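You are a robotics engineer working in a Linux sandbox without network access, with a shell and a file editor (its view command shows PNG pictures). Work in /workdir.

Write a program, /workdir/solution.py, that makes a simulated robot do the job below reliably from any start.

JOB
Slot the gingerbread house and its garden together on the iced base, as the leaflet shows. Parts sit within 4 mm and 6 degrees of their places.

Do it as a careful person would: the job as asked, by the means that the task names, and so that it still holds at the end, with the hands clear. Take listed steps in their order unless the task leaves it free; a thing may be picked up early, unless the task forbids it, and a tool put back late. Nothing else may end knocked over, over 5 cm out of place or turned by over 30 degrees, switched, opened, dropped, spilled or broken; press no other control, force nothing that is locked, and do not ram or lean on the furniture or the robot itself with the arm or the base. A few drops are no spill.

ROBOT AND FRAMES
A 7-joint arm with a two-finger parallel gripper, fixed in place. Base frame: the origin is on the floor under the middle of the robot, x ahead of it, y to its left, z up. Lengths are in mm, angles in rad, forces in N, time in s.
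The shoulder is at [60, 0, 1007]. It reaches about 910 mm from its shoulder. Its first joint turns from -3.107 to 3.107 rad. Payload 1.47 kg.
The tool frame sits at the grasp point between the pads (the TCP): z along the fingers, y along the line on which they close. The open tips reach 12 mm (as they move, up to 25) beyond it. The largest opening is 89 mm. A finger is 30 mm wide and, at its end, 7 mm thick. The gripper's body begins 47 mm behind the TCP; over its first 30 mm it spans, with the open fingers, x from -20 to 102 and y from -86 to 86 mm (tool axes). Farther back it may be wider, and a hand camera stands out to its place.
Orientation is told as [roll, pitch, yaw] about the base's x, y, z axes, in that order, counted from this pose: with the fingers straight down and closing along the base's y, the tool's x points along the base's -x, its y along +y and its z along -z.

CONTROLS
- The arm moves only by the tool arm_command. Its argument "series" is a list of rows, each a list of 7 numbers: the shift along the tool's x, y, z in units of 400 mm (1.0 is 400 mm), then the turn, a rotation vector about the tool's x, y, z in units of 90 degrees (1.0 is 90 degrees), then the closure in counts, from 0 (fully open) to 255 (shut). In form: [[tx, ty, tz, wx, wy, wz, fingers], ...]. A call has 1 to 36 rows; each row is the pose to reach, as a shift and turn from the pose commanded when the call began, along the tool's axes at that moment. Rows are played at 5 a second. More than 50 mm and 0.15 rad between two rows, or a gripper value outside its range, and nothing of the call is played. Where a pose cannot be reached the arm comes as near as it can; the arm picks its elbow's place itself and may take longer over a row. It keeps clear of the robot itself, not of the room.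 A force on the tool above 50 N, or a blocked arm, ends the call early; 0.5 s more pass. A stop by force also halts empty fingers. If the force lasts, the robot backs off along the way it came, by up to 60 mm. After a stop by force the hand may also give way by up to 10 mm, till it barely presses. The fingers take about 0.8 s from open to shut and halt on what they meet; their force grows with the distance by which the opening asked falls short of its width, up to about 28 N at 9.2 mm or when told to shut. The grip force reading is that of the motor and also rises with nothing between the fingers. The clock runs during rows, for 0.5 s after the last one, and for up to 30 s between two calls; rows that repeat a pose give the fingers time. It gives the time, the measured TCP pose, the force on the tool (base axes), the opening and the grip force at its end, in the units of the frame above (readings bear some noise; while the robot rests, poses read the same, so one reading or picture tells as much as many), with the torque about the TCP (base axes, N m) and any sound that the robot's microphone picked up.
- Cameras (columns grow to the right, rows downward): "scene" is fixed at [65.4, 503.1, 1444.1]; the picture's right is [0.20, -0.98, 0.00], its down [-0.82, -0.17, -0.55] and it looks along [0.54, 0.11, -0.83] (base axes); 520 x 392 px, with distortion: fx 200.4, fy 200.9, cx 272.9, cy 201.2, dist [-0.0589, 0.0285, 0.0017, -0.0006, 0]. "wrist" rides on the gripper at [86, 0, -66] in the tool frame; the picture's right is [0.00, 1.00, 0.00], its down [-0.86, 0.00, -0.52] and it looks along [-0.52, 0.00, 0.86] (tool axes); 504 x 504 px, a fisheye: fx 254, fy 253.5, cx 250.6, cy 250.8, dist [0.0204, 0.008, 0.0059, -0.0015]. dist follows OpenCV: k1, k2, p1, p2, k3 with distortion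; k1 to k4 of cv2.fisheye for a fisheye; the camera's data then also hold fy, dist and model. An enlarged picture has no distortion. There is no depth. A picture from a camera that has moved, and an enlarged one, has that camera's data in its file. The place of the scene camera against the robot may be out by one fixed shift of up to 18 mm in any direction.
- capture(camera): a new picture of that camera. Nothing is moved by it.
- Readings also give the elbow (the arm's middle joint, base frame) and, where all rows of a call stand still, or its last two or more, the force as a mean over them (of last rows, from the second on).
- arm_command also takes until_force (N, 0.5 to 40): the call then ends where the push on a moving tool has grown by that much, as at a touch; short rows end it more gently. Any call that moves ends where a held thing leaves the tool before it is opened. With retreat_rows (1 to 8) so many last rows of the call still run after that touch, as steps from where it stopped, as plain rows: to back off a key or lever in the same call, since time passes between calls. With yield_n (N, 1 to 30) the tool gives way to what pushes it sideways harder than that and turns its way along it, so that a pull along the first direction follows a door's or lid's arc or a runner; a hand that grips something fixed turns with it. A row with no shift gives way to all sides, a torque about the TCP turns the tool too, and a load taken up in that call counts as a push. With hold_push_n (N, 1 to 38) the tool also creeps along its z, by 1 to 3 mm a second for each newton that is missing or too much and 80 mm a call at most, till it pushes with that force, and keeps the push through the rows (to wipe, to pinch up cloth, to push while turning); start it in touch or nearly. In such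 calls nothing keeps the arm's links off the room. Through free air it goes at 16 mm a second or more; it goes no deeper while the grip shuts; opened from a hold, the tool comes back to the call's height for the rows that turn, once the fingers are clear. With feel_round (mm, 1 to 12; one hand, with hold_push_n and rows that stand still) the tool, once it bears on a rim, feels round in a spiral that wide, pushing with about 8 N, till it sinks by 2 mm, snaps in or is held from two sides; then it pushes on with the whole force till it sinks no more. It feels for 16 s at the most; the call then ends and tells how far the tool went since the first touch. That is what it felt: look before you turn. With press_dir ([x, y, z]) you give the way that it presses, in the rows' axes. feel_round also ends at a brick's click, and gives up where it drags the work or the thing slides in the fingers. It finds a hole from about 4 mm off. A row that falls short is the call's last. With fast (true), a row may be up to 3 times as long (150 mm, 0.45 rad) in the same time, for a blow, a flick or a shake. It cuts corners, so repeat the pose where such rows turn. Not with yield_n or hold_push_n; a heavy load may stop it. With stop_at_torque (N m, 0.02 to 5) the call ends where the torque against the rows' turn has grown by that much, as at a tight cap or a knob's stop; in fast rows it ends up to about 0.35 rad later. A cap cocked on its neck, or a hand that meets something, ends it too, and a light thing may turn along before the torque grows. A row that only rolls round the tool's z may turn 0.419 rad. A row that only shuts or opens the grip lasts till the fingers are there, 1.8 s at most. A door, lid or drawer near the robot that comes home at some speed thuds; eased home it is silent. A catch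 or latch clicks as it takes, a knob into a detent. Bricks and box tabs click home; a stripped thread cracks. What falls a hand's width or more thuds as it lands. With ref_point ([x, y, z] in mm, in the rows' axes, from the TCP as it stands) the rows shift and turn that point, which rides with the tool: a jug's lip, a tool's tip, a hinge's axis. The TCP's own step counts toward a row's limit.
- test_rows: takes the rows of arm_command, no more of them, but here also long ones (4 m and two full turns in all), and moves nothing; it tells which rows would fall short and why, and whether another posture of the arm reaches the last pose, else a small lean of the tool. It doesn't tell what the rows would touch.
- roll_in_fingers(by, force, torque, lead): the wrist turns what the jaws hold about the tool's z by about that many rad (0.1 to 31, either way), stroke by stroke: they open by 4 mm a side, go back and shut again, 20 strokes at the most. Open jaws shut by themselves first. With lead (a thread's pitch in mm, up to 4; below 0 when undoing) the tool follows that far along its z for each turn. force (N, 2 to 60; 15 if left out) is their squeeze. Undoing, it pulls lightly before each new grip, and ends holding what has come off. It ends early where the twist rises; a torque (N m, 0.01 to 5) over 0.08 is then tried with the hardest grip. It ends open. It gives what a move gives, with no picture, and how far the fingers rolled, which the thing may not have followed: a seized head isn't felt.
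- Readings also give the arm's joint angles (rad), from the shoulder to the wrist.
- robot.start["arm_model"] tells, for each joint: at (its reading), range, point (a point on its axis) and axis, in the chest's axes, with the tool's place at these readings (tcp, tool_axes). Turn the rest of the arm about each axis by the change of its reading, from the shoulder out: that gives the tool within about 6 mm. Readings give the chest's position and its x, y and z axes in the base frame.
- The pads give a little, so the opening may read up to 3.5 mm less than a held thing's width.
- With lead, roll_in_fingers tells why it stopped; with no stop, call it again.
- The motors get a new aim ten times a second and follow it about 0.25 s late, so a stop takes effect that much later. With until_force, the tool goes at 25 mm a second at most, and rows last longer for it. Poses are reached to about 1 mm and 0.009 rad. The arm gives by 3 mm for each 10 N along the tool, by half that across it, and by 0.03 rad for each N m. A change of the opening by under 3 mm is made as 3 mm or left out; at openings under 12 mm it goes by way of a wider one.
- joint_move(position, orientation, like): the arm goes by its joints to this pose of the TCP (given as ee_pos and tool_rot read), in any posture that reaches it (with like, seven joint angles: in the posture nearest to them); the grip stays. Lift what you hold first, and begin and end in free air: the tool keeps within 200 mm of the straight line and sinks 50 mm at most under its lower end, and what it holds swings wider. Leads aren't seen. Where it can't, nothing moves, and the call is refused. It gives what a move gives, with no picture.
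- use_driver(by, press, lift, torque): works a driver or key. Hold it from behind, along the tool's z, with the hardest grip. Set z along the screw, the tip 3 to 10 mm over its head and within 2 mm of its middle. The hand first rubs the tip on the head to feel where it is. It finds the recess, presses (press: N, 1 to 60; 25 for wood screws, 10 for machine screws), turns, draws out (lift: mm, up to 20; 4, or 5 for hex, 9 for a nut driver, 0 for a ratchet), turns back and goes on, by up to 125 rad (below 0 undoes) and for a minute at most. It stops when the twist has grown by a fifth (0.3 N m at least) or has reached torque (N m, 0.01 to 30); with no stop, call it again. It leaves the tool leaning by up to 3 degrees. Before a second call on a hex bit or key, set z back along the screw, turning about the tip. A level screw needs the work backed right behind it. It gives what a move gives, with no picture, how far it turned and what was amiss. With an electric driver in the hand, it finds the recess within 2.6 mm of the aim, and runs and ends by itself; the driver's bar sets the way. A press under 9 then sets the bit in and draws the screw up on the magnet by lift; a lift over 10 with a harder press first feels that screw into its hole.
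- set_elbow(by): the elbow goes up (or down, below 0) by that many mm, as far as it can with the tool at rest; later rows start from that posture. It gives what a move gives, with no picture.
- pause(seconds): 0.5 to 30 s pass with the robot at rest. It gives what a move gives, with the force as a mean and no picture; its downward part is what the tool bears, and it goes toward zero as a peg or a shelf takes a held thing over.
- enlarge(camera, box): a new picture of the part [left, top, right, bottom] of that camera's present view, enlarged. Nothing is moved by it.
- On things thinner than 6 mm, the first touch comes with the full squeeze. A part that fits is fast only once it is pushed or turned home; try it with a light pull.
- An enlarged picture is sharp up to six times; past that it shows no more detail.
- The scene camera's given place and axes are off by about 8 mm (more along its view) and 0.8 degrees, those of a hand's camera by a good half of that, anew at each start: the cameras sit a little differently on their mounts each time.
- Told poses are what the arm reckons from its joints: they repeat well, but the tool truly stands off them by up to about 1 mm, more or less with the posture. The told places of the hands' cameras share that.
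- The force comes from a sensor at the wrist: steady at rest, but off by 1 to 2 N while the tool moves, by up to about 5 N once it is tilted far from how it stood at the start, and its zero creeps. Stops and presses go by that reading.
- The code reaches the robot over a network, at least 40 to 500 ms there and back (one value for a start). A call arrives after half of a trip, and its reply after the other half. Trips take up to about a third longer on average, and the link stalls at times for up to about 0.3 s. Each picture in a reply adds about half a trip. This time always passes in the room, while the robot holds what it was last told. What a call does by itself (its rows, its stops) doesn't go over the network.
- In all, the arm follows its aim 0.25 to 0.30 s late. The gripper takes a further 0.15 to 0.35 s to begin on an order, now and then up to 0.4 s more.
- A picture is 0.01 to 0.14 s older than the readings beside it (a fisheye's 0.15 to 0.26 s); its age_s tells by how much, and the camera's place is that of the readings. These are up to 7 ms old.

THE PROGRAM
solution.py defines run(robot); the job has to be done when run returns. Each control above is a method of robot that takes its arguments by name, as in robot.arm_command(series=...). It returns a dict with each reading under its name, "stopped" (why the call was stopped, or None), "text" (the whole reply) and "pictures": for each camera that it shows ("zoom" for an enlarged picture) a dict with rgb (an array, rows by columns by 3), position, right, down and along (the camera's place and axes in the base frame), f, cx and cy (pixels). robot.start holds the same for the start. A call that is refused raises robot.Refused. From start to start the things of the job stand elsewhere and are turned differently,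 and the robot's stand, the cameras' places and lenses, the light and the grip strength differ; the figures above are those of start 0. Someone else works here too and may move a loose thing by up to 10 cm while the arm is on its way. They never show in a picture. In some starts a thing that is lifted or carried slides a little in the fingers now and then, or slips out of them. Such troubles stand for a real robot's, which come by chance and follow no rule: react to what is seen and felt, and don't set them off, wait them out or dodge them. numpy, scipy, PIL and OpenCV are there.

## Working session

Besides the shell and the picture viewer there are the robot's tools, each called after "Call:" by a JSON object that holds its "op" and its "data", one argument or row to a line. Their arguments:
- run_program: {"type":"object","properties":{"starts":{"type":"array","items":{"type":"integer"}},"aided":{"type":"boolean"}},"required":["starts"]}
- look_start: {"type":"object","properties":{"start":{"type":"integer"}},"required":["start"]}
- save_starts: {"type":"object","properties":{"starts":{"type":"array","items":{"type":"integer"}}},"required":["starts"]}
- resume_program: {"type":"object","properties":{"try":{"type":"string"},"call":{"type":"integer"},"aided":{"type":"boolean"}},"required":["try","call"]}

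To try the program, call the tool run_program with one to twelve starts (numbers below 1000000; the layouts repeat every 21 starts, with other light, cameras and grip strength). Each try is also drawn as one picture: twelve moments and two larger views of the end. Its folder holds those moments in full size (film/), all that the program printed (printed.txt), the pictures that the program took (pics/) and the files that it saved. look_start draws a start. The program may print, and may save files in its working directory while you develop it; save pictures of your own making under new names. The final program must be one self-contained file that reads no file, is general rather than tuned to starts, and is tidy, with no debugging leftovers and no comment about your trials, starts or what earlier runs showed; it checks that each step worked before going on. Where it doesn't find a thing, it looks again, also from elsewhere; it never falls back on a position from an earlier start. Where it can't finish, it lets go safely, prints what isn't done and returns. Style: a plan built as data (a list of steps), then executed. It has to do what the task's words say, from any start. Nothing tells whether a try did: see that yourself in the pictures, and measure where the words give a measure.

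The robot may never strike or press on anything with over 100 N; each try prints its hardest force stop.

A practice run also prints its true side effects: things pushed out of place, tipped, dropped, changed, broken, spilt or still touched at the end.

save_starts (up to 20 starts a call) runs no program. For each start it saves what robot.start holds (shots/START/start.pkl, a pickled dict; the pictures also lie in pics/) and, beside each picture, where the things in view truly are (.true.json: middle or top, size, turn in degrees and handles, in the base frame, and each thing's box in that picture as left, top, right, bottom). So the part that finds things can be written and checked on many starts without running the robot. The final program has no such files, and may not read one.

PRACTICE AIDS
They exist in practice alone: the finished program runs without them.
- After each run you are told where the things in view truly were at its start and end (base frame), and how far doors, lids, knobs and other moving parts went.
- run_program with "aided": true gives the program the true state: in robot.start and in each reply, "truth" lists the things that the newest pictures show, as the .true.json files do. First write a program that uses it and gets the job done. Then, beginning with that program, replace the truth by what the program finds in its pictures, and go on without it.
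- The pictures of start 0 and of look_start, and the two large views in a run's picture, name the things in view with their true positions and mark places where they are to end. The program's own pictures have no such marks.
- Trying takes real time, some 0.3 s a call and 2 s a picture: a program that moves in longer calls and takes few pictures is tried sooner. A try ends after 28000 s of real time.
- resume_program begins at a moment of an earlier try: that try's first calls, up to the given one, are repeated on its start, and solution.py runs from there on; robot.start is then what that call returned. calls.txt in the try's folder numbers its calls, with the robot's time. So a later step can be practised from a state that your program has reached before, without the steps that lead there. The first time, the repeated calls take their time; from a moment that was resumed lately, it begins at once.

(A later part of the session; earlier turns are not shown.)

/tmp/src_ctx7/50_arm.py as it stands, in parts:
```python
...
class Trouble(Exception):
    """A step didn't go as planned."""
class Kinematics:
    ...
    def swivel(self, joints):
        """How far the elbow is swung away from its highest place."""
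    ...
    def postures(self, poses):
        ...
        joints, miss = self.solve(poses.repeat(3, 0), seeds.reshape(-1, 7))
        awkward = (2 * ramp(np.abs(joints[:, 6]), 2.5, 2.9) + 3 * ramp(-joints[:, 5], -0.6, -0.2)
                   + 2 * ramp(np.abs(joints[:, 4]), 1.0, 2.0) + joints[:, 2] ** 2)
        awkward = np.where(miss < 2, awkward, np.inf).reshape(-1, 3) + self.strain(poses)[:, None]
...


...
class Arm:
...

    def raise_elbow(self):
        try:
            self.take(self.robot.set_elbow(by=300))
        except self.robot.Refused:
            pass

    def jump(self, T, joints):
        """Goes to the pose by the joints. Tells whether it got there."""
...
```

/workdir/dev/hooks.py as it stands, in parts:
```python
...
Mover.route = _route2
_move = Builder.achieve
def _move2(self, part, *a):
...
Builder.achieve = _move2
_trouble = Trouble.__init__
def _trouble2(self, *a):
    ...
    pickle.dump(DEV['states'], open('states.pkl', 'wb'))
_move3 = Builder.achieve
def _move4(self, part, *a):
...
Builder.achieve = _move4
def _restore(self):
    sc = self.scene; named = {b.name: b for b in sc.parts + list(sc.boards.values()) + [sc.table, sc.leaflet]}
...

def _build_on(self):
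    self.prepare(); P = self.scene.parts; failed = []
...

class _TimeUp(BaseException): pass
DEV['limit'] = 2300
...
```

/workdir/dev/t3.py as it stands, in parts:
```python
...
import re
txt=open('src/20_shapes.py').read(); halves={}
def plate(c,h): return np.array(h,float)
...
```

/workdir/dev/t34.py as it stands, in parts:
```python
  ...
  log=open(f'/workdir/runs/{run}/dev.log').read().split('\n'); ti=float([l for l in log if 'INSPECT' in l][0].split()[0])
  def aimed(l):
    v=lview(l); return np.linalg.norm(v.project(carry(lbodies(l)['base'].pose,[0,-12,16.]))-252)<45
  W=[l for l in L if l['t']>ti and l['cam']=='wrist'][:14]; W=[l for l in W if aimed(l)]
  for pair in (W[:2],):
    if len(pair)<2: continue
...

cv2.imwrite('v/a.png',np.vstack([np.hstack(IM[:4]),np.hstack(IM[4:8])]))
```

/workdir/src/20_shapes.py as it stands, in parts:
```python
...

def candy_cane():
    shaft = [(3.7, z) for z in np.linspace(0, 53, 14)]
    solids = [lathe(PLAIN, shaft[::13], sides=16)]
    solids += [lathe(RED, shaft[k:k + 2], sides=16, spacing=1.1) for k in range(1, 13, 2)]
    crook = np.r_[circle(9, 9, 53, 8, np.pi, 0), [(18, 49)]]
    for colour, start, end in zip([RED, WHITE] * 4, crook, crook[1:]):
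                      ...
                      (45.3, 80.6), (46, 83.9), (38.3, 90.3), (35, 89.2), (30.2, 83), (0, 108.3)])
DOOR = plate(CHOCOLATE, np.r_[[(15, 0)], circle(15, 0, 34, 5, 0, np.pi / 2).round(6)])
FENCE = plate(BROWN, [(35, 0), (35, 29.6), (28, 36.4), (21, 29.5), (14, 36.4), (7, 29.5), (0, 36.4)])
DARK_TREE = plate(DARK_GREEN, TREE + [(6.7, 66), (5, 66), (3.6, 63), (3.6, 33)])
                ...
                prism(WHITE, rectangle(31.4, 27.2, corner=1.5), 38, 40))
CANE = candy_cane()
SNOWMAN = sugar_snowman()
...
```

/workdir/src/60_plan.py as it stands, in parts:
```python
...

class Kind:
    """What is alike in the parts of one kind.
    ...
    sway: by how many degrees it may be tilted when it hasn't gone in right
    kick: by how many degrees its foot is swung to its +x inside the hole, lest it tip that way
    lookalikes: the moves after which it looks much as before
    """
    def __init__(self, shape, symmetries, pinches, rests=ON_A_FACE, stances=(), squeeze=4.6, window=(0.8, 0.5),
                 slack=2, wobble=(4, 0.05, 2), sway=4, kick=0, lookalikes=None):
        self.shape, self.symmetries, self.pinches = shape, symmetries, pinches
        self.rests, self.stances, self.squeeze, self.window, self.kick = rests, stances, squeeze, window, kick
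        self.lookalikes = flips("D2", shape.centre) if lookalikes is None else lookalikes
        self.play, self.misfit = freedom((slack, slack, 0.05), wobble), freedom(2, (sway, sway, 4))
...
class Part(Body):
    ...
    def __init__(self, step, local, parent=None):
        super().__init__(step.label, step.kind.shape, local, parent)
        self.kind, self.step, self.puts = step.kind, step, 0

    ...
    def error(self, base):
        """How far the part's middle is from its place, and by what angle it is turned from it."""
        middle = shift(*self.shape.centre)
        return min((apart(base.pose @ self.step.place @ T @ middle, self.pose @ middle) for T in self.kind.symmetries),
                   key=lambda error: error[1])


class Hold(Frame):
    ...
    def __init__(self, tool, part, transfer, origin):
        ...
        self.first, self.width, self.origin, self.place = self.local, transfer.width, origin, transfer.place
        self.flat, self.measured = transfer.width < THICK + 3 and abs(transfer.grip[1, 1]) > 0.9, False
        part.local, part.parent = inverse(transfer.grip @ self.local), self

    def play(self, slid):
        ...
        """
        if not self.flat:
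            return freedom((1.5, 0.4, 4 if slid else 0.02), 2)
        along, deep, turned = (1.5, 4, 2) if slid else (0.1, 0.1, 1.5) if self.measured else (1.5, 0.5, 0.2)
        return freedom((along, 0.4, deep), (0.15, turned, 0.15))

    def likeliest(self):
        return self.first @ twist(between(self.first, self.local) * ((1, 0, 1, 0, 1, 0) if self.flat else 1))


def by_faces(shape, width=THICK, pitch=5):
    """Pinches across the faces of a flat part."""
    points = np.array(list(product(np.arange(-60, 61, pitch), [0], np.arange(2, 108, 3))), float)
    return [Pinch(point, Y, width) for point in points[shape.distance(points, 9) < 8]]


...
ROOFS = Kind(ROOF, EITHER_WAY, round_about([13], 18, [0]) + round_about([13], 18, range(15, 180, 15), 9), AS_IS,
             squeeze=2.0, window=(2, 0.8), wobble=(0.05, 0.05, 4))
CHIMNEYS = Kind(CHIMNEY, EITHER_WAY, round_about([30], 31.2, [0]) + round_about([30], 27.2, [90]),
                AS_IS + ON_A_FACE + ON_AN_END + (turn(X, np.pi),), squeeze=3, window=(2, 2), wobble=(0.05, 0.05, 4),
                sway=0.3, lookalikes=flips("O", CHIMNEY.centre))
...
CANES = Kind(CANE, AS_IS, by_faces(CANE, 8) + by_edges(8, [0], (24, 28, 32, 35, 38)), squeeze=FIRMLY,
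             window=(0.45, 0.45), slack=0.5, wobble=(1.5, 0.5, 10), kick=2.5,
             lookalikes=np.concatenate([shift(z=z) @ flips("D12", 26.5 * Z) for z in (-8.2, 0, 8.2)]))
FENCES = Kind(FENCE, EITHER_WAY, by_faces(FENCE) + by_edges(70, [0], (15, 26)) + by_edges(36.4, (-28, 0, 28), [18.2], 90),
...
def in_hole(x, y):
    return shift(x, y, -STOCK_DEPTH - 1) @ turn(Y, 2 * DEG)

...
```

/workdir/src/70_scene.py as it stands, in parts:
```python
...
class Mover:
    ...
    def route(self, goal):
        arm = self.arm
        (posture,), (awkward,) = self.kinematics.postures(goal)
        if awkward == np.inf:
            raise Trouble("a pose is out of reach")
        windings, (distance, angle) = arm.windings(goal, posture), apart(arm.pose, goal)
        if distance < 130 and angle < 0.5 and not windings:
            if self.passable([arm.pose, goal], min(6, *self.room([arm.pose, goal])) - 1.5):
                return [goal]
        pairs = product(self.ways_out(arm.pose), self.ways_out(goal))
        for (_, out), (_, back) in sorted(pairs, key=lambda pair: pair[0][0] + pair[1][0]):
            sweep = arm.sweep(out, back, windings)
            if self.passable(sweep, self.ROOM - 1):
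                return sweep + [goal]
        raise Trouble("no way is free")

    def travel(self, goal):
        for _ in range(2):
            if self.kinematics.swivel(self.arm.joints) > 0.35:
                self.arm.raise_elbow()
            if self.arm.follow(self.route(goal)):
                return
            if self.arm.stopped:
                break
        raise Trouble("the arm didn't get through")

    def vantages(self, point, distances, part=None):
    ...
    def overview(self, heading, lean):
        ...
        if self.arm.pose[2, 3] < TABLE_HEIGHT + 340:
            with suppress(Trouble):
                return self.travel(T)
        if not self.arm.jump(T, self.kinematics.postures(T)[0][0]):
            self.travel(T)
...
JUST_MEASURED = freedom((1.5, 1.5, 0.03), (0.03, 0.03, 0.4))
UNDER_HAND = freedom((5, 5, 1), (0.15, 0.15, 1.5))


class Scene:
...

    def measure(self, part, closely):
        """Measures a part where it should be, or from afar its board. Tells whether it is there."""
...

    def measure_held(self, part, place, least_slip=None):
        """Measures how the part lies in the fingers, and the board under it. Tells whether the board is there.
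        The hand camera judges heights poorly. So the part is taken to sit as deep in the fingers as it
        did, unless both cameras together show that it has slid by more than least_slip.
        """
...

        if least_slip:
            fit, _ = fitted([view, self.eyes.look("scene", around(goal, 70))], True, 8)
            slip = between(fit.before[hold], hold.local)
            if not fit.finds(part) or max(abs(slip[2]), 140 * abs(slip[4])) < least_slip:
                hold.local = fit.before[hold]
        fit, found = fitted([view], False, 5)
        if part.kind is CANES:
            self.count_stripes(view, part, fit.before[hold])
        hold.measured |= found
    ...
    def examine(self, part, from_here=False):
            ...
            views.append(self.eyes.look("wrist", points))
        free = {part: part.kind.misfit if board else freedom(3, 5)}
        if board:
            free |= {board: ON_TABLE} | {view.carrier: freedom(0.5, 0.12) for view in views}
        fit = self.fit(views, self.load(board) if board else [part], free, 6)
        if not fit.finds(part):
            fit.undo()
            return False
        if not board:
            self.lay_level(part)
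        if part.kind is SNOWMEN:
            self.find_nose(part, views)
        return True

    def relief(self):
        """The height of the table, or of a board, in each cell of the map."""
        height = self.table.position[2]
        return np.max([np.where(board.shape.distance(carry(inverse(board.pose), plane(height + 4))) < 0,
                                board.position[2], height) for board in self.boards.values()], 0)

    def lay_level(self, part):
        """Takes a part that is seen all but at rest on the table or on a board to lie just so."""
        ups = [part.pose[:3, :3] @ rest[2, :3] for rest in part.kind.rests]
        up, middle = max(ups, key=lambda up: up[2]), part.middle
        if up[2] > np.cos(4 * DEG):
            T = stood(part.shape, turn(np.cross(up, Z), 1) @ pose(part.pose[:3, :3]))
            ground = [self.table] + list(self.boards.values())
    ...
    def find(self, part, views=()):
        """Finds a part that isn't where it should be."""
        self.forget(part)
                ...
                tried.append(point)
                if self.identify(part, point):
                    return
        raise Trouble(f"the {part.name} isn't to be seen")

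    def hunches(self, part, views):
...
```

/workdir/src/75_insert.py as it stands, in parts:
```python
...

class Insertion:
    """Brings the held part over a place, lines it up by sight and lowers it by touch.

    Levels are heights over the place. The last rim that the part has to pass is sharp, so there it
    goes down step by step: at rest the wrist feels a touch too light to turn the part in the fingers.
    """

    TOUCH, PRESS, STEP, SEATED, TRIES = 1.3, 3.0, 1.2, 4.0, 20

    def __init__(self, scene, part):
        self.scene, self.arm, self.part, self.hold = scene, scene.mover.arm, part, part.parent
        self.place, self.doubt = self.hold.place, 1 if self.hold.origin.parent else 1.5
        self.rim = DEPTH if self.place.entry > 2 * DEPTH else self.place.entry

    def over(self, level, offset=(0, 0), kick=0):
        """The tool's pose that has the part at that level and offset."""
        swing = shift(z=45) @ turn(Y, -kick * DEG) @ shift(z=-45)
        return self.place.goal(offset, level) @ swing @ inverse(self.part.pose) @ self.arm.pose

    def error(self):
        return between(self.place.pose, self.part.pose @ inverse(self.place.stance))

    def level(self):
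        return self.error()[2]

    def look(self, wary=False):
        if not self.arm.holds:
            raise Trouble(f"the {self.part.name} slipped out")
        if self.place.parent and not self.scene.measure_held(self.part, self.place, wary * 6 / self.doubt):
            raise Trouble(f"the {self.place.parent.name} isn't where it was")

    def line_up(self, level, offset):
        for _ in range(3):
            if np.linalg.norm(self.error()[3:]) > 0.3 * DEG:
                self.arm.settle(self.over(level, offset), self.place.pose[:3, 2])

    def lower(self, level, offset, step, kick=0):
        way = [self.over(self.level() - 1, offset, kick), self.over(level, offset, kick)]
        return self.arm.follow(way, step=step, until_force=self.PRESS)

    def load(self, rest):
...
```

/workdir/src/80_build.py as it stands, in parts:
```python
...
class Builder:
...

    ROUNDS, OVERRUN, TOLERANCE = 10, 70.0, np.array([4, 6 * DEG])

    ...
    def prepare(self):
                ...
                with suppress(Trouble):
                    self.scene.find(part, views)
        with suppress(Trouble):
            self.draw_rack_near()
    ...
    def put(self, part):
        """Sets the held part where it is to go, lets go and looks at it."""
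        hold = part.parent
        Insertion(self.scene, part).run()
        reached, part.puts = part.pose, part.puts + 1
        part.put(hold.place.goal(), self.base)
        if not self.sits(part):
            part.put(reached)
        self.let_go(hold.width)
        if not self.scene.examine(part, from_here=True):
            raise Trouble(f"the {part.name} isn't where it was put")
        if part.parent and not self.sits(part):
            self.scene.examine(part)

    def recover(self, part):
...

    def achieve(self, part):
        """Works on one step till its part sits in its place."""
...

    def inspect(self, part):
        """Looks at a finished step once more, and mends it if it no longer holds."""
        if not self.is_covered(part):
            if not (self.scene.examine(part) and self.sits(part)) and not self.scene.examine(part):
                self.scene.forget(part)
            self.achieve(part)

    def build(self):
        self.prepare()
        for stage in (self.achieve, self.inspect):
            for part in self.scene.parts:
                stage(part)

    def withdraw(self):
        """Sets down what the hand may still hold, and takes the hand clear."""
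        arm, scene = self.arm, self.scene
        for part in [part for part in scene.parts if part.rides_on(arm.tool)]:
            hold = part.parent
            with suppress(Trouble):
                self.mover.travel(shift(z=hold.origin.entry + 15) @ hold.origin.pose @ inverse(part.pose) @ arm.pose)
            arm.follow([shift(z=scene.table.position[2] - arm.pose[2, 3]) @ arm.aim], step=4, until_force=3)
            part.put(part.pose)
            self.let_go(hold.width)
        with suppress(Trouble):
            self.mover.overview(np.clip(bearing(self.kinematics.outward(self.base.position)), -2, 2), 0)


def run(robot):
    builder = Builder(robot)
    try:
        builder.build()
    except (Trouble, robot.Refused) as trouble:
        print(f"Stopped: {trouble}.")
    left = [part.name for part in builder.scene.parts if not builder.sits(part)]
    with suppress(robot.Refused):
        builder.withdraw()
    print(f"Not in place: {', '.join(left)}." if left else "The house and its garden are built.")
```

View /workdir/v/a.png

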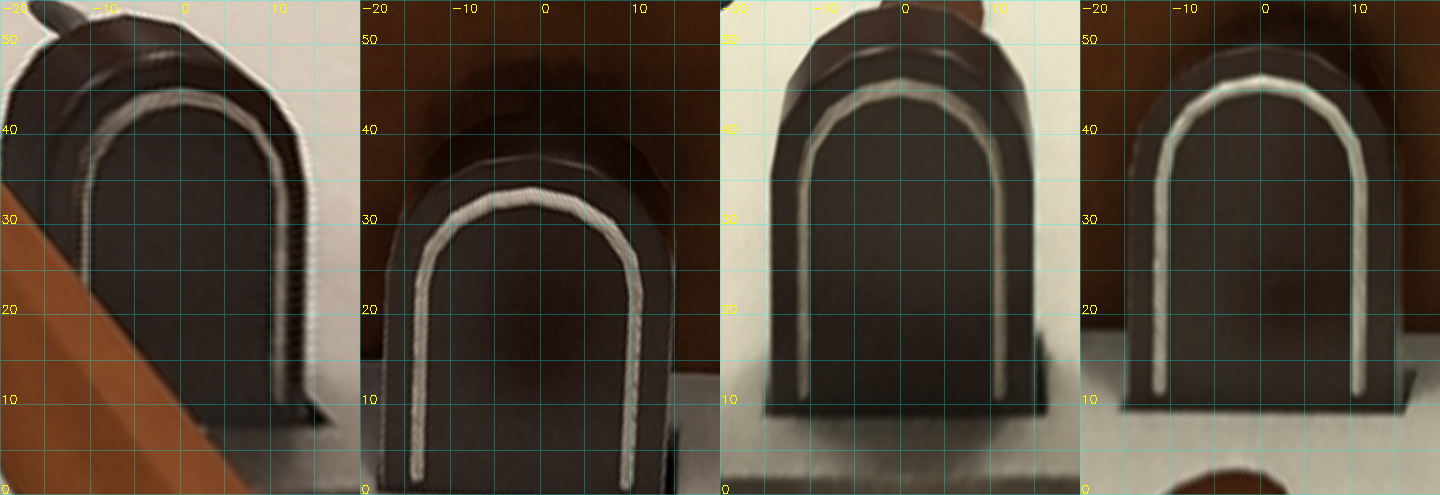

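```bash
cd /workdir && python3 - <<'E'
s=open('dev/t34.py').read()
a=s.index("def aimed"); b=s.index("  for pair in")
s=s[:a]+"""k=[i for i,l in enumerate(log) if 'INSPECT' in l][0]; fits=[int(l.split('fit')[1][:3]) for l in log[k:] if '  fit' in l]
  import re
  def near(l):
    B=lbodies(l); v=lview(l); p=carry(B['base'].pose,[0,-12,16.]); return abs(np.linalg.norm(v.pose[:3,3]-p)-200)<9
  W=[l for l in L if l['t']>ti and l['cam']=='wrist' and near(l)][:2]; print([l['t'] for l in W])
"""+s[b:]
s=s.replace("np.vstack([np.hstack(IM[:4]),np.hstack(IM[4:8])])","np.vstack([np.hstack((IM+IM*4)[k:k+4]) for k in (0,4)])")
open('dev/t34.py','w').write(s)
E
python3 dev/t34.py
```

```text
Traceback (most recent call last):
  File "/workdir/dev/t34.py", line 11, in <module>
    k=[i for i,l in enumerate(log) if 'INSPECT' in l][0]; fits=[int(l.split('fit')[1][:3]) for l in log[k:] if '  fit' in l]
                                                                ~~~^^^^^^^^^^^^^^^^^^^^^^^
ValueError: invalid literal for int() with base 10: ' = '
```

```bash
cd /workdir && sed -i "/^  k=\[i for i,l in enumerate(log)/d" dev/t34.py && python3 dev/t34.py
```

```text
[1598.3, 1607.6]
032_start3 1598.3 
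   old 43/0.30 [-4.1  0.  -0.9  0.4 -0.5  0.7]
   arch 198/0.57 [ 0.5 -0.3  0.2 -0.3  0.1 -0.3]
   g.3 220/0.64 [ 0.5 -0.2  0.2 -0.2  0.1 -0.2]
   g.6 261/0.75 [ 0.5 -0.2  0.2 -0.2  0.  -0.1]
[1903.1, 1912.5]
032_start5 1903.1 
   old 23/0.18 [-0.4  1.5  0.  -0.8  0.5  0.7]
   arch 169/0.57 [ 0.6  0.3  0.7  7.1 -0.1  0.4]
   g.3 195/0.65 [ 0.6  0.5  0.7  7.3 -0.2  0.1]
   g.6 247/0.82 [ 0.6  0.5  0.8  7.5 -0.2  0.1]
[1458.5, 1464.6]
032_start6 1458.5 
   old 42/0.40 [ 3.4  4.  -3.5 -5.4 -1.3 -0.1]
   arch 264/0.66 [ 0.  -0.1  0.  -0.6 -0.1  0.6]
   g.3 299/0.75 [-0.  -0.1  0.  -0.5 -0.   0.6]
   g.6 356/0.89 [-0.  -0.   0.  -0.4 -0.   0.5]
[1172.9, 1180.6]
032_start7 1172.9 
   old 26/0.19 [ 0.8  2.8 -0.5 -3.   3.3  7.9]
   arch 209/0.61 [-0.7 -0.4  0.8 -0.1 -0.2  0.5]
   g.3 228/0.66 [-0.7 -0.5  0.7 -0.2 -0.2  0.6]
   g.6 262/0.76 [-0.7 -0.5  0.7 -0.2 -0.2  0.6]
```

```bash
cd /workdir && cp -r src /tmp/src_before_035 && python3 - <<'E'
import sys; sys.path.insert(0,'/workdir/dev'); from ed import sub
# shapes
sub('20_shapes.py','np.linspace(0, 53, 14)','np.linspace(0, 52, 14)')
sub('20_shapes.py','circle(9, 9, 53, 8, np.pi, 0), [(18, 49)]','circle(9, 9, 52, 8, np.pi, 0), [(18, 48)]')
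sub('20_shapes.py','''def candy_cane():''','''def chocolate_door():
    def arch(radius, foot):
        return np.r_[[(radius, foot)], circle(radius, 0, 34, 9, 0, np.pi), [(-radius, foot)]]

    icing = np.r_[arch(11.8, 11), arch(10.2, 11)[::-1]]
    return Shape(prism(CHOCOLATE, arch(15, 0), -THICK / 2, THICK / 2, frame=UPRIGHT),
                 *(prism(WHITE, icing, y, y + 0.5, frame=UPRIGHT) for y in (-3.1, 2.6)), gloss=0.3, clarity=0.8)


def candy_cane():''')
sub('20_shapes.py','''DOOR = plate(CHOCOLATE, np.r_[[(15, 0)], circle(15, 0, 34, 5, 0, np.pi / 2).round(6)])
''','')
sub('20_shapes.py','CANE = candy_cane()','DOOR = chocolate_door()\nCANE = candy_cane()')
# arm
sub('50_arm.py','3 * ramp(-joints[:, 5], -0.6, -0.2)','3 * ramp(-joints[:, 5], -0.6, -0.2)\n                   + 4 * (joints[:, 5] < 0.15)')
sub('50_arm.py','''+ 4 * (joints[:, 5] < 0.15)
                   + 2 * ramp''','''+ 4 * (joints[:, 5] < 0.15) + 2 * ramp''')
sub('50_arm.py','''    def raise_elbow(self):
        try:
            self.take(self.robot.set_elbow(by=300))
        except self.robot.Refused:
            pass
''','''    def raise_elbow(self):
        with suppress(self.robot.Refused):
            self.take(self.robot.set_elbow(by=300))

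    def is_tangled(self):
        return self.joints[5] < 0.1 or np.abs(self.joints[[0, 4]]).max() > 2.45
''')
# plan
sub('60_plan.py','''class Kind:''','''def rocked(axis, degrees):
    """A part's move as it tips in its slot."""
    return shift(z=DEPTH / 2) @ turn(axis, degrees * DEG) @ shift(z=-DEPTH / 2)


class Kind:''')
sub('60_plan.py','''    kick: by how many degrees its foot is swung to its +x inside the hole, lest it tip that way
''','''    lean: by how many degrees its own weight tips it to its +x, till the hole stops it
''')
sub('60_plan.py','sway=4, kick=0,','sway=4, lean=0,')
sub('60_plan.py','''self.rests, self.stances, self.squeeze, self.window, self.kick = rests, stances, squeeze, window, kick
''','''self.rests, self.stances, self.squeeze, self.window = rests, stances, squeeze, window
        self.settles = rocked(Y, lean)
''')
sub('60_plan.py','''        middle = shift(*self.shape.centre)
        return min((apart(base.pose @ self.step.place @ T @ middle, self.pose @ middle) for T in self.kind.symmetries),
                   key=lambda error: error[1])
''','''        middle, place = shift(*self.shape.centre), base.pose @ self.step.place @ self.kind.settles
        return min((apart(place @ T @ middle, self.pose @ middle) for T in self.kind.symmetries),
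                   key=lambda error: error[1])

    def level_side(self):
        """The way that is up if the part is all but level, as it may lie on the ground; else None."""
        up = max((self.pose[:3, :3] @ rest[2, :3] for rest in self.kind.rests), key=lambda up: up[2])
        return up if up[2] > np.cos(4 * DEG) else None
''')
sub('60_plan.py','''        self.flat, self.measured = transfer.width < THICK + 3 and abs(transfer.grip[1, 1]) > 0.9, False
''','''        self.flat = transfer.width < THICK + 3 and abs(transfer.grip[1, 1]) > 0.9
        self.lay_level, self.measured, self.felt = part.level_side() is not None, False, False
''')
sub('60_plan.py','''        if not self.flat:
            return freedom((1.5, 0.4, 4 if slid else 0.02), 2)
        along, deep, turned = (1.5, 4, 2) if slid else (0.1, 0.1, 1.5) if self.measured else (1.5, 0.5, 0.2)
        return freedom((along, 0.4, deep), (0.15, turned, 0.15))

    def likeliest(self):
        return self.first @ twist(between(self.first, self.local) * ((1, 0, 1, 0, 1, 0) if self.flat else 1))
''','''        if not self.flat:
            return freedom((1.5, 0.4, 0.02), 1.5 if self.measured else 0.7)
        if slid:
            return freedom((2, 0.4, 0.5 if self.felt else 4), (0.15, 2, 0.15))
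        along, deep, turned = (0.1, 0.1, 1.5) if self.measured else (1.5, 0.5, 0.2)
        return freedom((along, 0.4, deep), (0.15, turned, 0.15))

    def likeliest(self):
        return self.first @ twist(between(self.first, self.local) * (self.flat, 0, 1, 0, self.flat, 0))

    def let_out(self, depth):
        """Takes in that the part reaches that much farther down than it seemed to."""
        self.local, self.felt = self.first @ shift(z=between(self.first, self.local)[2] - depth), True
''')
sub('60_plan.py','squeeze=2.0, window=(2, 0.8), wobble=(0.05, 0.05, 4))','squeeze=4, window=(2, 0.8), wobble=(0.05, 0.05, 4), lookalikes=flips("D2", THICK / 2 * Z))')
sub('60_plan.py','squeeze=3, window=(2, 2)','squeeze=4, window=(2, 2)')
sub('60_plan.py','kick=2.5,','lean=5.5,')
sub('60_plan.py','flips("D12", 26.5 * Z) for z in (-8.2, 0, 8.2)','flips("D12", 26 * Z) for z in (-8, 0, 8)')
sub('60_plan.py','''    return shift(x, y, -STOCK_DEPTH - 1) @ turn(Y, 2 * DEG)''','''    return in_stock(x, y) @ turn(Y, 2 * DEG)''')
# mover
sub('70_scene.py','''        for _ in range(2):
            if self.kinematics.swivel(self.arm.joints) > 0.35:
                self.arm.raise_elbow()
            if self.arm.follow(self.route(goal)):
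                return
            if self.arm.stopped:
                break
        raise Trouble("the arm didn't get through")
''','''        arm = self.arm
        for attempt in range(3):
            if attempt == 2 or (arm.is_tangled() and (attempt or apart(arm.pose, goal)[0] > 130)):
                self.untangle()
            if self.kinematics.swivel(arm.joints) > 0.35:
                arm.raise_elbow()
            if arm.follow(self.route(goal)):
                return
            if arm.stopped:
                break
        raise Trouble("the arm didn't get through")

    def untangle(self):
        """Goes high up, and there by the joints into the usual posture."""
        arm = self.arm
        outward = self.kinematics.outward(arm.pose[:3, 3])
        high = self.kinematics.points[1] * (1, 1, 0) + 400 * outward + (TABLE_HEIGHT + 400) * Z
        ways = [way for _, way in sorted(self.ways_out(arm.pose), key=lambda way: way[0])]
        arm.follow(ways[:1] + [pose(arm.pose[:3, :3], high)])
        if arm.pose[2, 3] > TABLE_HEIGHT + 270:
            T = shift(*high) @ tool_turn(bearing(outward))
            arm.jump(T, self.kinematics.postures(T)[0][0])
''')
# measure_held
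sub('70_scene.py','def measure_held(self, part, place, least_slip=None):','def measure_held(self, part, place, wary):')
sub('70_scene.py','''        did, unless both cameras together show that it has slid by more than least_slip.''','''        did, unless a wary look with both cameras shows plainly that it has slid.''')
sub('70_scene.py','''        if least_slip:
''','''        if wary and hold.flat:
''')
sub('70_scene.py','''            if not fit.finds(part) or max(abs(slip[2]), 140 * abs(slip[4])) < least_slip:''','''            if not (fit.finds(part) and (hold.felt or slip[2] < -4 or abs(slip[4]) > 2.3 * DEG)):''')
sub('70_scene.py','''        if part.kind is CANES:
            self.count''','''        if part.kind is CANES and hold.flat:
            self.count''')
# examine
sub('70_scene.py','''        free = {part: part.kind.misfit if board else freedom(3, 5)}
        if board:
            free |= {board: ON_TABLE} | {view.carrier: freedom(0.5, 0.12) for view in views}
        fit = self.fit(views, self.load(board) if board else [part], free, 6)
        if not fit.finds(part):
            fit.undo()
            return False
        if not board:
''','''        free = {part: part.kind.misfit if board else freedom(3, 5)}
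        if board:
            free |= {board: ON_TABLE} | {view.carrier: freedom(0.5, 0.12) for view in views}
        believed, best, found = part.local, 0.0, {}
        for k, upset in enumerate(UPSETS):
            part.local = believed @ upset
            fit = self.fit(views, self.load(board) if board else [part], free, 6)
            share = fit.support(part)[1] - 0.15 * (k > 0)
            if fit.finds(part) and share > max(best, 0.4):
                best, found = share, {frame: frame.local for frame in free}
            fit.undo()
            if best > 0.65:
                break
        for frame, local in ({part: believed} | found).items():
            frame.local = local
        if not found:
            return False
        if not board:
''')
sub('70_scene.py','''UNDER_HAND = freedom((5, 5, 1), (0.15, 0.15, 1.5))
''','''UNDER_HAND = freedom((5, 5, 1), (0.15, 0.15, 1.5))
UPSETS = (np.eye(4), rocked(X, 11), rocked(X, -11), shift(z=DEPTH), rocked(Y, 7), rocked(Y, -7))
''')
sub('70_scene.py','''        ups = [part.pose[:3, :3] @ rest[2, :3] for rest in part.kind.rests]
        up, middle = max(ups, key=lambda up: up[2]), part.middle
        if up[2] > np.cos(4 * DEG):
''','''        up, middle = part.level_side(), part.middle
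        if up is not None:
''')
s=open('src/75_insert.py').read()
a=s.index('class Insertion:')
s=s[:a]+'''class Insertion:
    """Brings the held part over a place, lines it up by sight and lowers it by touch.

    Levels are heights over the place. The last rim that the part has to pass is sharp, so there it
    goes down step by step: at rest the wrist feels a touch too light to turn the part in the fingers.
    By then the part has sunk by about the give.
    """

    TOUCH, PRESS, STEP, GIVE = 1.3, 3.0, 1.2, 0.9

    def __init__(self, scene, part):
        self.scene, self.arm, self.part, self.hold = scene, scene.mover.arm, part, part.parent
        self.place, self.doubt = self.hold.place, 1 if self.hold.origin.parent else 1.5
        self.interlocks = self.place.entry > 2 * DEPTH
        self.rim = DEPTH if self.interlocks else self.place.entry

    def over(self, level, offset=(0, 0)):
        """The tool's pose that has the part at that level and offset."""
        return self.place.goal(offset, level) @ inverse(self.part.pose) @ self.arm.pose

    def error(self):
        return between(self.place.pose, self.part.pose @ inverse(self.place.stance))

    def level(self):
        return self.error()[2]

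    def check_grip(self):
        if not self.arm.holds:
            raise Trouble(f"the {self.part.name} slipped out")

    def look(self, wary=False):
        """Measures the part and the base. Tells whether the part seems to have slid in the fingers."""
        self.check_grip()
        before = self.hold.local
        if not self.scene.measure_held(self.part, self.place, wary):
            raise Trouble("the base isn't where it was")
        slip = between(before, self.hold.local)
        return abs(slip[2]) > 2.5 or abs(slip[4]) > 3 * DEG

    def line_up(self, level, offset):
        for _ in range(3):
            if np.linalg.norm(self.error()[3:]) > 0.3 * DEG:
                self.arm.settle(self.over(level, offset), self.place.pose[:3, 2])

    def lower(self, level, offset, step):
        way = [self.over(self.level() - 1, offset), self.over(level, offset)]
        return self.arm.follow(way, step=step, until_force=self.PRESS)

    def lift(self, level):
        self.arm.follow([shift(*(level - self.level()) * self.place.pose[:3, 2]) @ self.arm.pose], step=2.5)

    def load(self, rest):
        """The force and the torque on the tool since it read so, in the place's axes."""
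        return (self.arm.wrench - rest) @ self.place.pose[:3, :3]

    def feel_down(self, top, bottom, offset):
        """Steps down till the part bears on something. Tells whether it does."""
        rest = self.arm.wrench
        return any(not self.arm.send([self.over(level, offset)] * 3) or self.load(rest)[0, 2] > self.TOUCH
                   for level in np.arange(top, bottom, -self.STEP))

    def probe(self, offset):
        """Lowers the part at the offset till it meets something. Returns the load then."""
        rest = self.arm.wrench
        if self.level() > self.rim + 9:
            if self.interlocks and self.level() > self.place.entry:
                self.line_up(self.place.entry + 5, offset)
            if not self.lower(self.rim + 5, offset, 1.8):
                return self.load(rest)
            self.look()
        self.line_up(self.rim + 4.5, offset)
        rest = self.arm.wrench
        if not self.feel_down(self.rim + 2 * self.STEP, self.rim - 4, offset):
            self.lower(-2.5, offset, 0.9)
        return self.load(rest)

    def sound(self, top):
        """Touches the base beside the opening, till sight and touch agree on how far the part reaches down.

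        Tells whether they differed.
        """
        beside = (0, 5)
        for attempt in range(3):
            self.lift(top)
            self.arm.follow([self.over(top, beside)], step=2.5, swing=0.03)
            self.feel_down(top - self.STEP, self.rim - 12, beside)
            self.check_grip()
            early, top = self.level() - self.rim + self.GIVE, self.rim + 8
            if abs(early) < 2:
                self.lift(self.rim + 4.5)
                return attempt > 0
            self.hold.let_out(early)
            self.lift(top)
            self.look(wary=True)
        return True

    def far_end(self, force, torque):
        """The log odds that the foot of the part was met at its +x end, and not at the other."""
        points, goal = carry(self.place.stance, self.part.shape.points), self.place.pose
        half = points[points[:, 2] < 1, 0].max() * (self.rim == DEPTH)
        x, _, z = carry(inverse(goal), self.arm.pose[:3, 3]) - self.error()[:3]
        spot_x = x + (-z * force[0] - torque[1]) / max(force[2], self.TOUCH)
        return np.clip(2 * half * spot_x / 30 ** 2, -2.5, 2.5)

    def first_guess(self):
        return Guess(self.place.window, unit(self.hold.pose[:3, 1] @ self.place.pose[:3, :2]), self.doubt)

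    def may_let_go(self, attempt):
        """Tells whether the part is in, or at least so far between its fellows that it can't fall."""
        early = self.level() - self.rim
        if self.interlocks:
            return early < (3 if attempt > 1 else -2.5)
        return early < (-4.8 if self.rim else 14)

    def run(self):
        """Tells whether the part went in."""
        entry, in_slot = self.place.entry, self.place.entry == DEPTH
        self.scene.mover.travel(self.over(entry + 18))
        if self.place.parent is None:
            self.lower(0.8, (0, 0), 1.2)
            return True
        if self.look(wary=True) and in_slot:
            self.sound(self.rim + 9)
        elif apart(self.arm.pose, self.over(entry + 14))[0] > 6:
            self.arm.follow([self.over(entry + 16)], step=4)
        guess = self.first_guess()
        for attempt in range(6 if self.hold.lay_level else 14):
            force, torque = self.probe(guess.best())
            self.check_grip()
            if self.may_let_go(attempt):
                return True
            early = self.level() - self.rim + self.GIVE
            guess.rule_out(self.error()[:2], 1.2 * (early > 15), self.far_end(force, torque), force[:2])
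            if self.interlocks and 2.5 < early < 14:
                self.hold.let_out(early)
                guess = self.first_guess()
            elif in_slot and (abs(early) > 2 or attempt % 5 == 1) and self.sound(self.level() + DEPTH + 3):
                guess = self.first_guess()
            self.lift(max(self.level(), self.rim) + 4.5)
            if self.look(wary=attempt % 2 or self.hold.felt) and in_slot:
                self.sound(self.rim + 9)
        return False


'''
open('src/75_insert.py','w').write(s)
E
grep -n "def sub" -A8 dev/ed.py
```

```text
1:def sub(f,a,b,n=1):
2-    f='/workdir/src/'+f; s=open(f).read(); assert s.count(a)>=1,(f,a); assert n!=1 or s.count(a)==1,(f,a,s.count(a)); open(f,'w').write(s.replace(a,b))
```

```bash
cd /workdir && python3 - <<'E'
import sys; sys.path.insert(0,'/workdir/dev'); from ed import sub
sub('75_insert.py','''        if self.look(wary=True) and in_slot:
            self.sound(self.rim + 9)''','''        if self.look(wary=True) and in_slot:
            self.sound(self.rim + 14)''')
sub('60_plan.py','self.kind, self.step, self.puts = step.kind, step, 0','self.kind, self.step, self.puts, self.rounds = step.kind, step, 0, 0')
sub('70_scene.py','''        """Finds a part that isn't where it should be."""''','''        """Searches for a part that isn't where it should be. Tells whether it is found."""''')
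sub('70_scene.py','''                if self.identify(part, point):
                    return
        raise Trouble(f"the {part.name} isn't to be seen")
''','''                if self.identify(part, point):
                    return True
        return False
''')
sub('70_scene.py','''    def measure(self, part, closely):''','''    def misfits(self, board):
        """The parts on a board that a look from above doesn't show as they should be."""
        for _ in self.mover.vantages(carry(board.pose, board.shape.centre), (300,)):
            fit = self.fit([self.eyes.look("wrist", around(board, 20))], self.load(board), {board: ON_TABLE}, 8)
            return [part for part in self.load(board)[1:] if fit.support(part)[1] < 0.5]
        return []

    def measure(self, part, closely):''')
sub('80_build.py','ROUNDS, OVERRUN, TOLERANCE = 10,','ROUNDS, OVERRUN, TOLERANCE = 16,')
sub('80_build.py','''                with suppress(Trouble):
                    self.scene.find(part, views)
''','''                self.scene.find(part, views)
''')
sub('80_build.py','''        hold = part.parent
        Insertion(self.scene, part).run()
        reached, part.puts = part.pose, part.puts + 1
        part.put(hold.place.goal(), self.base)
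        if not self.sits(part):
            part.put(reached)
        self.let_go(hold.width)
''','''        hold = part.parent
        while not Insertion(self.scene, part).run():
            if not hold.lay_level:
                raise Trouble(f"the {part.name} won't go in")
            hold.place = Place(hold.origin.pose, None, 0)
        part.put(hold.place.goal() @ part.kind.settles if hold.place.parent else part.pose, self.base)
        if self.sits(part):
            part.puts += 1
        else:
            part.put(part.pose)
        self.let_go(hold.width)
''')
s=open('src/80_build.py').read()
a=s.index('    def achieve(self, part):'); b=s.index('    def withdraw(self):')
s=s[:a]+'''    def inspect(self, part):
        """Looks at a part once more. What differs from before has to be seen twice."""
        sat = self.sits(part)
        if not self.is_covered(part) and not (self.scene.examine(part) and self.sits(part) == sat):
            if not self.scene.examine(part):
                self.scene.forget(part)

    def search(self, part):
        """Finds a lost part, and checks the things that it may have struck."""
        if not self.scene.find(part):
            part.rounds += self.ROUNDS // 2
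            return
        for board in self.scene.boards.values():
            if clearance(part.shape, part.pose, [board], 120)[0] < 120:
                for other in self.scene.misfits(board):
                    self.inspect(other)

    def advance(self, part):
        """Does the next thing that brings the part nearer to its place."""
        try:
            if part not in self.scene.bodies:
                return self.search(part)
            if not part.rides_on(self.arm.tool):
                self.pick(part)
            self.put(part)
        except Trouble:
            with suppress(Trouble):
                self.recover(part)
        if self.sits(part):
            part.put(part.pose, self.base)

    def work_off(self):
        """Works on the first step that isn't done, till all are."""
        while undone := [part for part in self.scene.parts if not self.sits(part)]:
            part = max(undone, key=lambda part: part.rides_on(self.arm.tool))
            part.rounds += 1
            if part.rounds > self.ROUNDS:
                raise Trouble(f"the {part.name} can't be put in its place")
            self.advance(part)

    def build(self):
        self.prepare()
        self.work_off()
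        for part in self.scene.parts:
            self.inspect(part)
        self.work_off()

'''+s[b:]
open('src/80_build.py','w').write(s)

h=open('dev/hooks.py').read()
a=h.index('_move = Builder.achieve'); b=h.index('_trouble = Trouble.__init__')
h=h[:a]+'''_adv = Builder.advance
def _adv2(self, part):
    if DEV.get('cur') is not part:
        LOG('MOVE', part.name); DEV['cur'] = part
    if not part.rides_on(self.arm.tool): _dump(self)
    _adv(self, part)
    if self.sits(part): LOG('DONE', part.name, min((dg(between(self.base.pose @ part.step.place @ y, part.pose)) for y in part.kind.symmetries), key=lambda s: abs(s[3:]).max()), 'rounds', part.rounds)
Builder.advance = _adv2
_wrap(Insertion, 'sound', lambda s, a, k, r: LOG('  SOUNDED', r, 'IH', dg(between(s.hold.first, s.hold.local)).round(1)))
_wrap(Insertion, 'feel_down', lambda s, a, k, r: a[2][1] == 5 and LOG('  felt', r, '%.1f' % s.level()))
_wrap(Mover, 'untangle', lambda s, a, k, r: LOG('  UNTANGLED', s.arm.joints))
_wrap(Scene, 'misfits', lambda s, a, k, r: LOG('  misfits', a[0].name, [p.name for p in r]))
_wrap(Builder, 'inspect', lambda s, a, k, r: LOG('  inspected', a[0].name, s.sits(a[0])))
'''+h[b:]
a=h.index('_move3 = Builder.achieve'); b=h.index('def _restore(self):')
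h=h[:a]+h[b:]
a=h.index('def _build_on(self):'); b=h.index('class _TimeUp')
h=h[:a]+'''def _work_on(self):
    """as work_off, but goes on after a step has failed"""
    P = self.scene.parts; failed = DEV.setdefault('failed', [])
    needs = {3: (0, 1), 4: (0, 1), 6: (0, 1, 3, 4), 7: (0, 1, 3, 4), 8: (0, 1, 3, 4, 6, 7), 11: (9,), 12: (10,)}
    while undone := [p for k, p in enumerate(P) if not self.sits(p) and k not in failed and k in DEV.get('only', range(17)) and not set(needs.get(k, ())) & set(failed)]:
        part = max(undone, key=lambda part: part.rides_on(self.arm.tool)); part.rounds += 1
        if part.rounds > self.ROUNDS:
            LOG('FAILED', part.name); print('FAILED', part.name); failed.append(P.index(part))
            if part.rides_on(self.arm.tool): self.withdraw()
        else: self.advance(part)
    LOG('INSPECT')
Builder.work_off = _work_on
Builder.ROUNDS = 10
_insp = Builder.inspect
Builder.inspect = lambda s, p: p in s.scene.bodies and (p.parent or s.sits(p)) and _insp(s, p)

'''+h[b:]
open('dev/hooks.py','w').write(h)
E
cat dev/mkresume.py; ./build.sh dev/hooks.py && python3 -c "import ast;ast.parse(open('/workdir/solution.py').read())" && python3 -m pyflakes solution.py 2>/dev/null | head
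```

```text
"""mkresume.py RUN t [RUN t ...]: writes dev/_state.py with the believed state at the first look after time t; prints the call to resume from"""
exec(open('/workdir/dev/S.py').read())
import base64
run,t=sys.argv[1],float(sys.argv[2])
start=run.split('start')[1]
if os.path.exists(f'/workdir/runs/{run}/states.pkl'):
    S=min(pickle.load(open(f'/workdir/runs/{run}/states.pkl','rb')),key=lambda s:abs(s['t']-t))
else:
    L=looks(run); k=max(k for k,l in enumerate(L) if l['t']<=t+0.05)
    s0=pickle.load(open(f'/workdir/shots/{start}/start.pkl','rb'))
    cams={l['cam']:(l['camlocal'],l['gains']) for l in L[:k+2]}
    calls=[l.split() for l in open(f'/workdir/runs/{run}/calls.txt')]
    S=dict(t=t,bodies=L[k+1]['bodies'],cams=cams,start={k:s0[k] for k in ('arm_model','chest axes','chest position')},call=max(int(c[0]) for c in calls if float(c[1])<=t+0.05))
open('/workdir/dev/_state.py','w').write('import pickle, base64\nSTATE = pickle.loads(base64.b64decode(%r))\n'%base64.b64encode(pickle.dumps(S)))
print('resume at call',S['call'],'t',S['t'])
```

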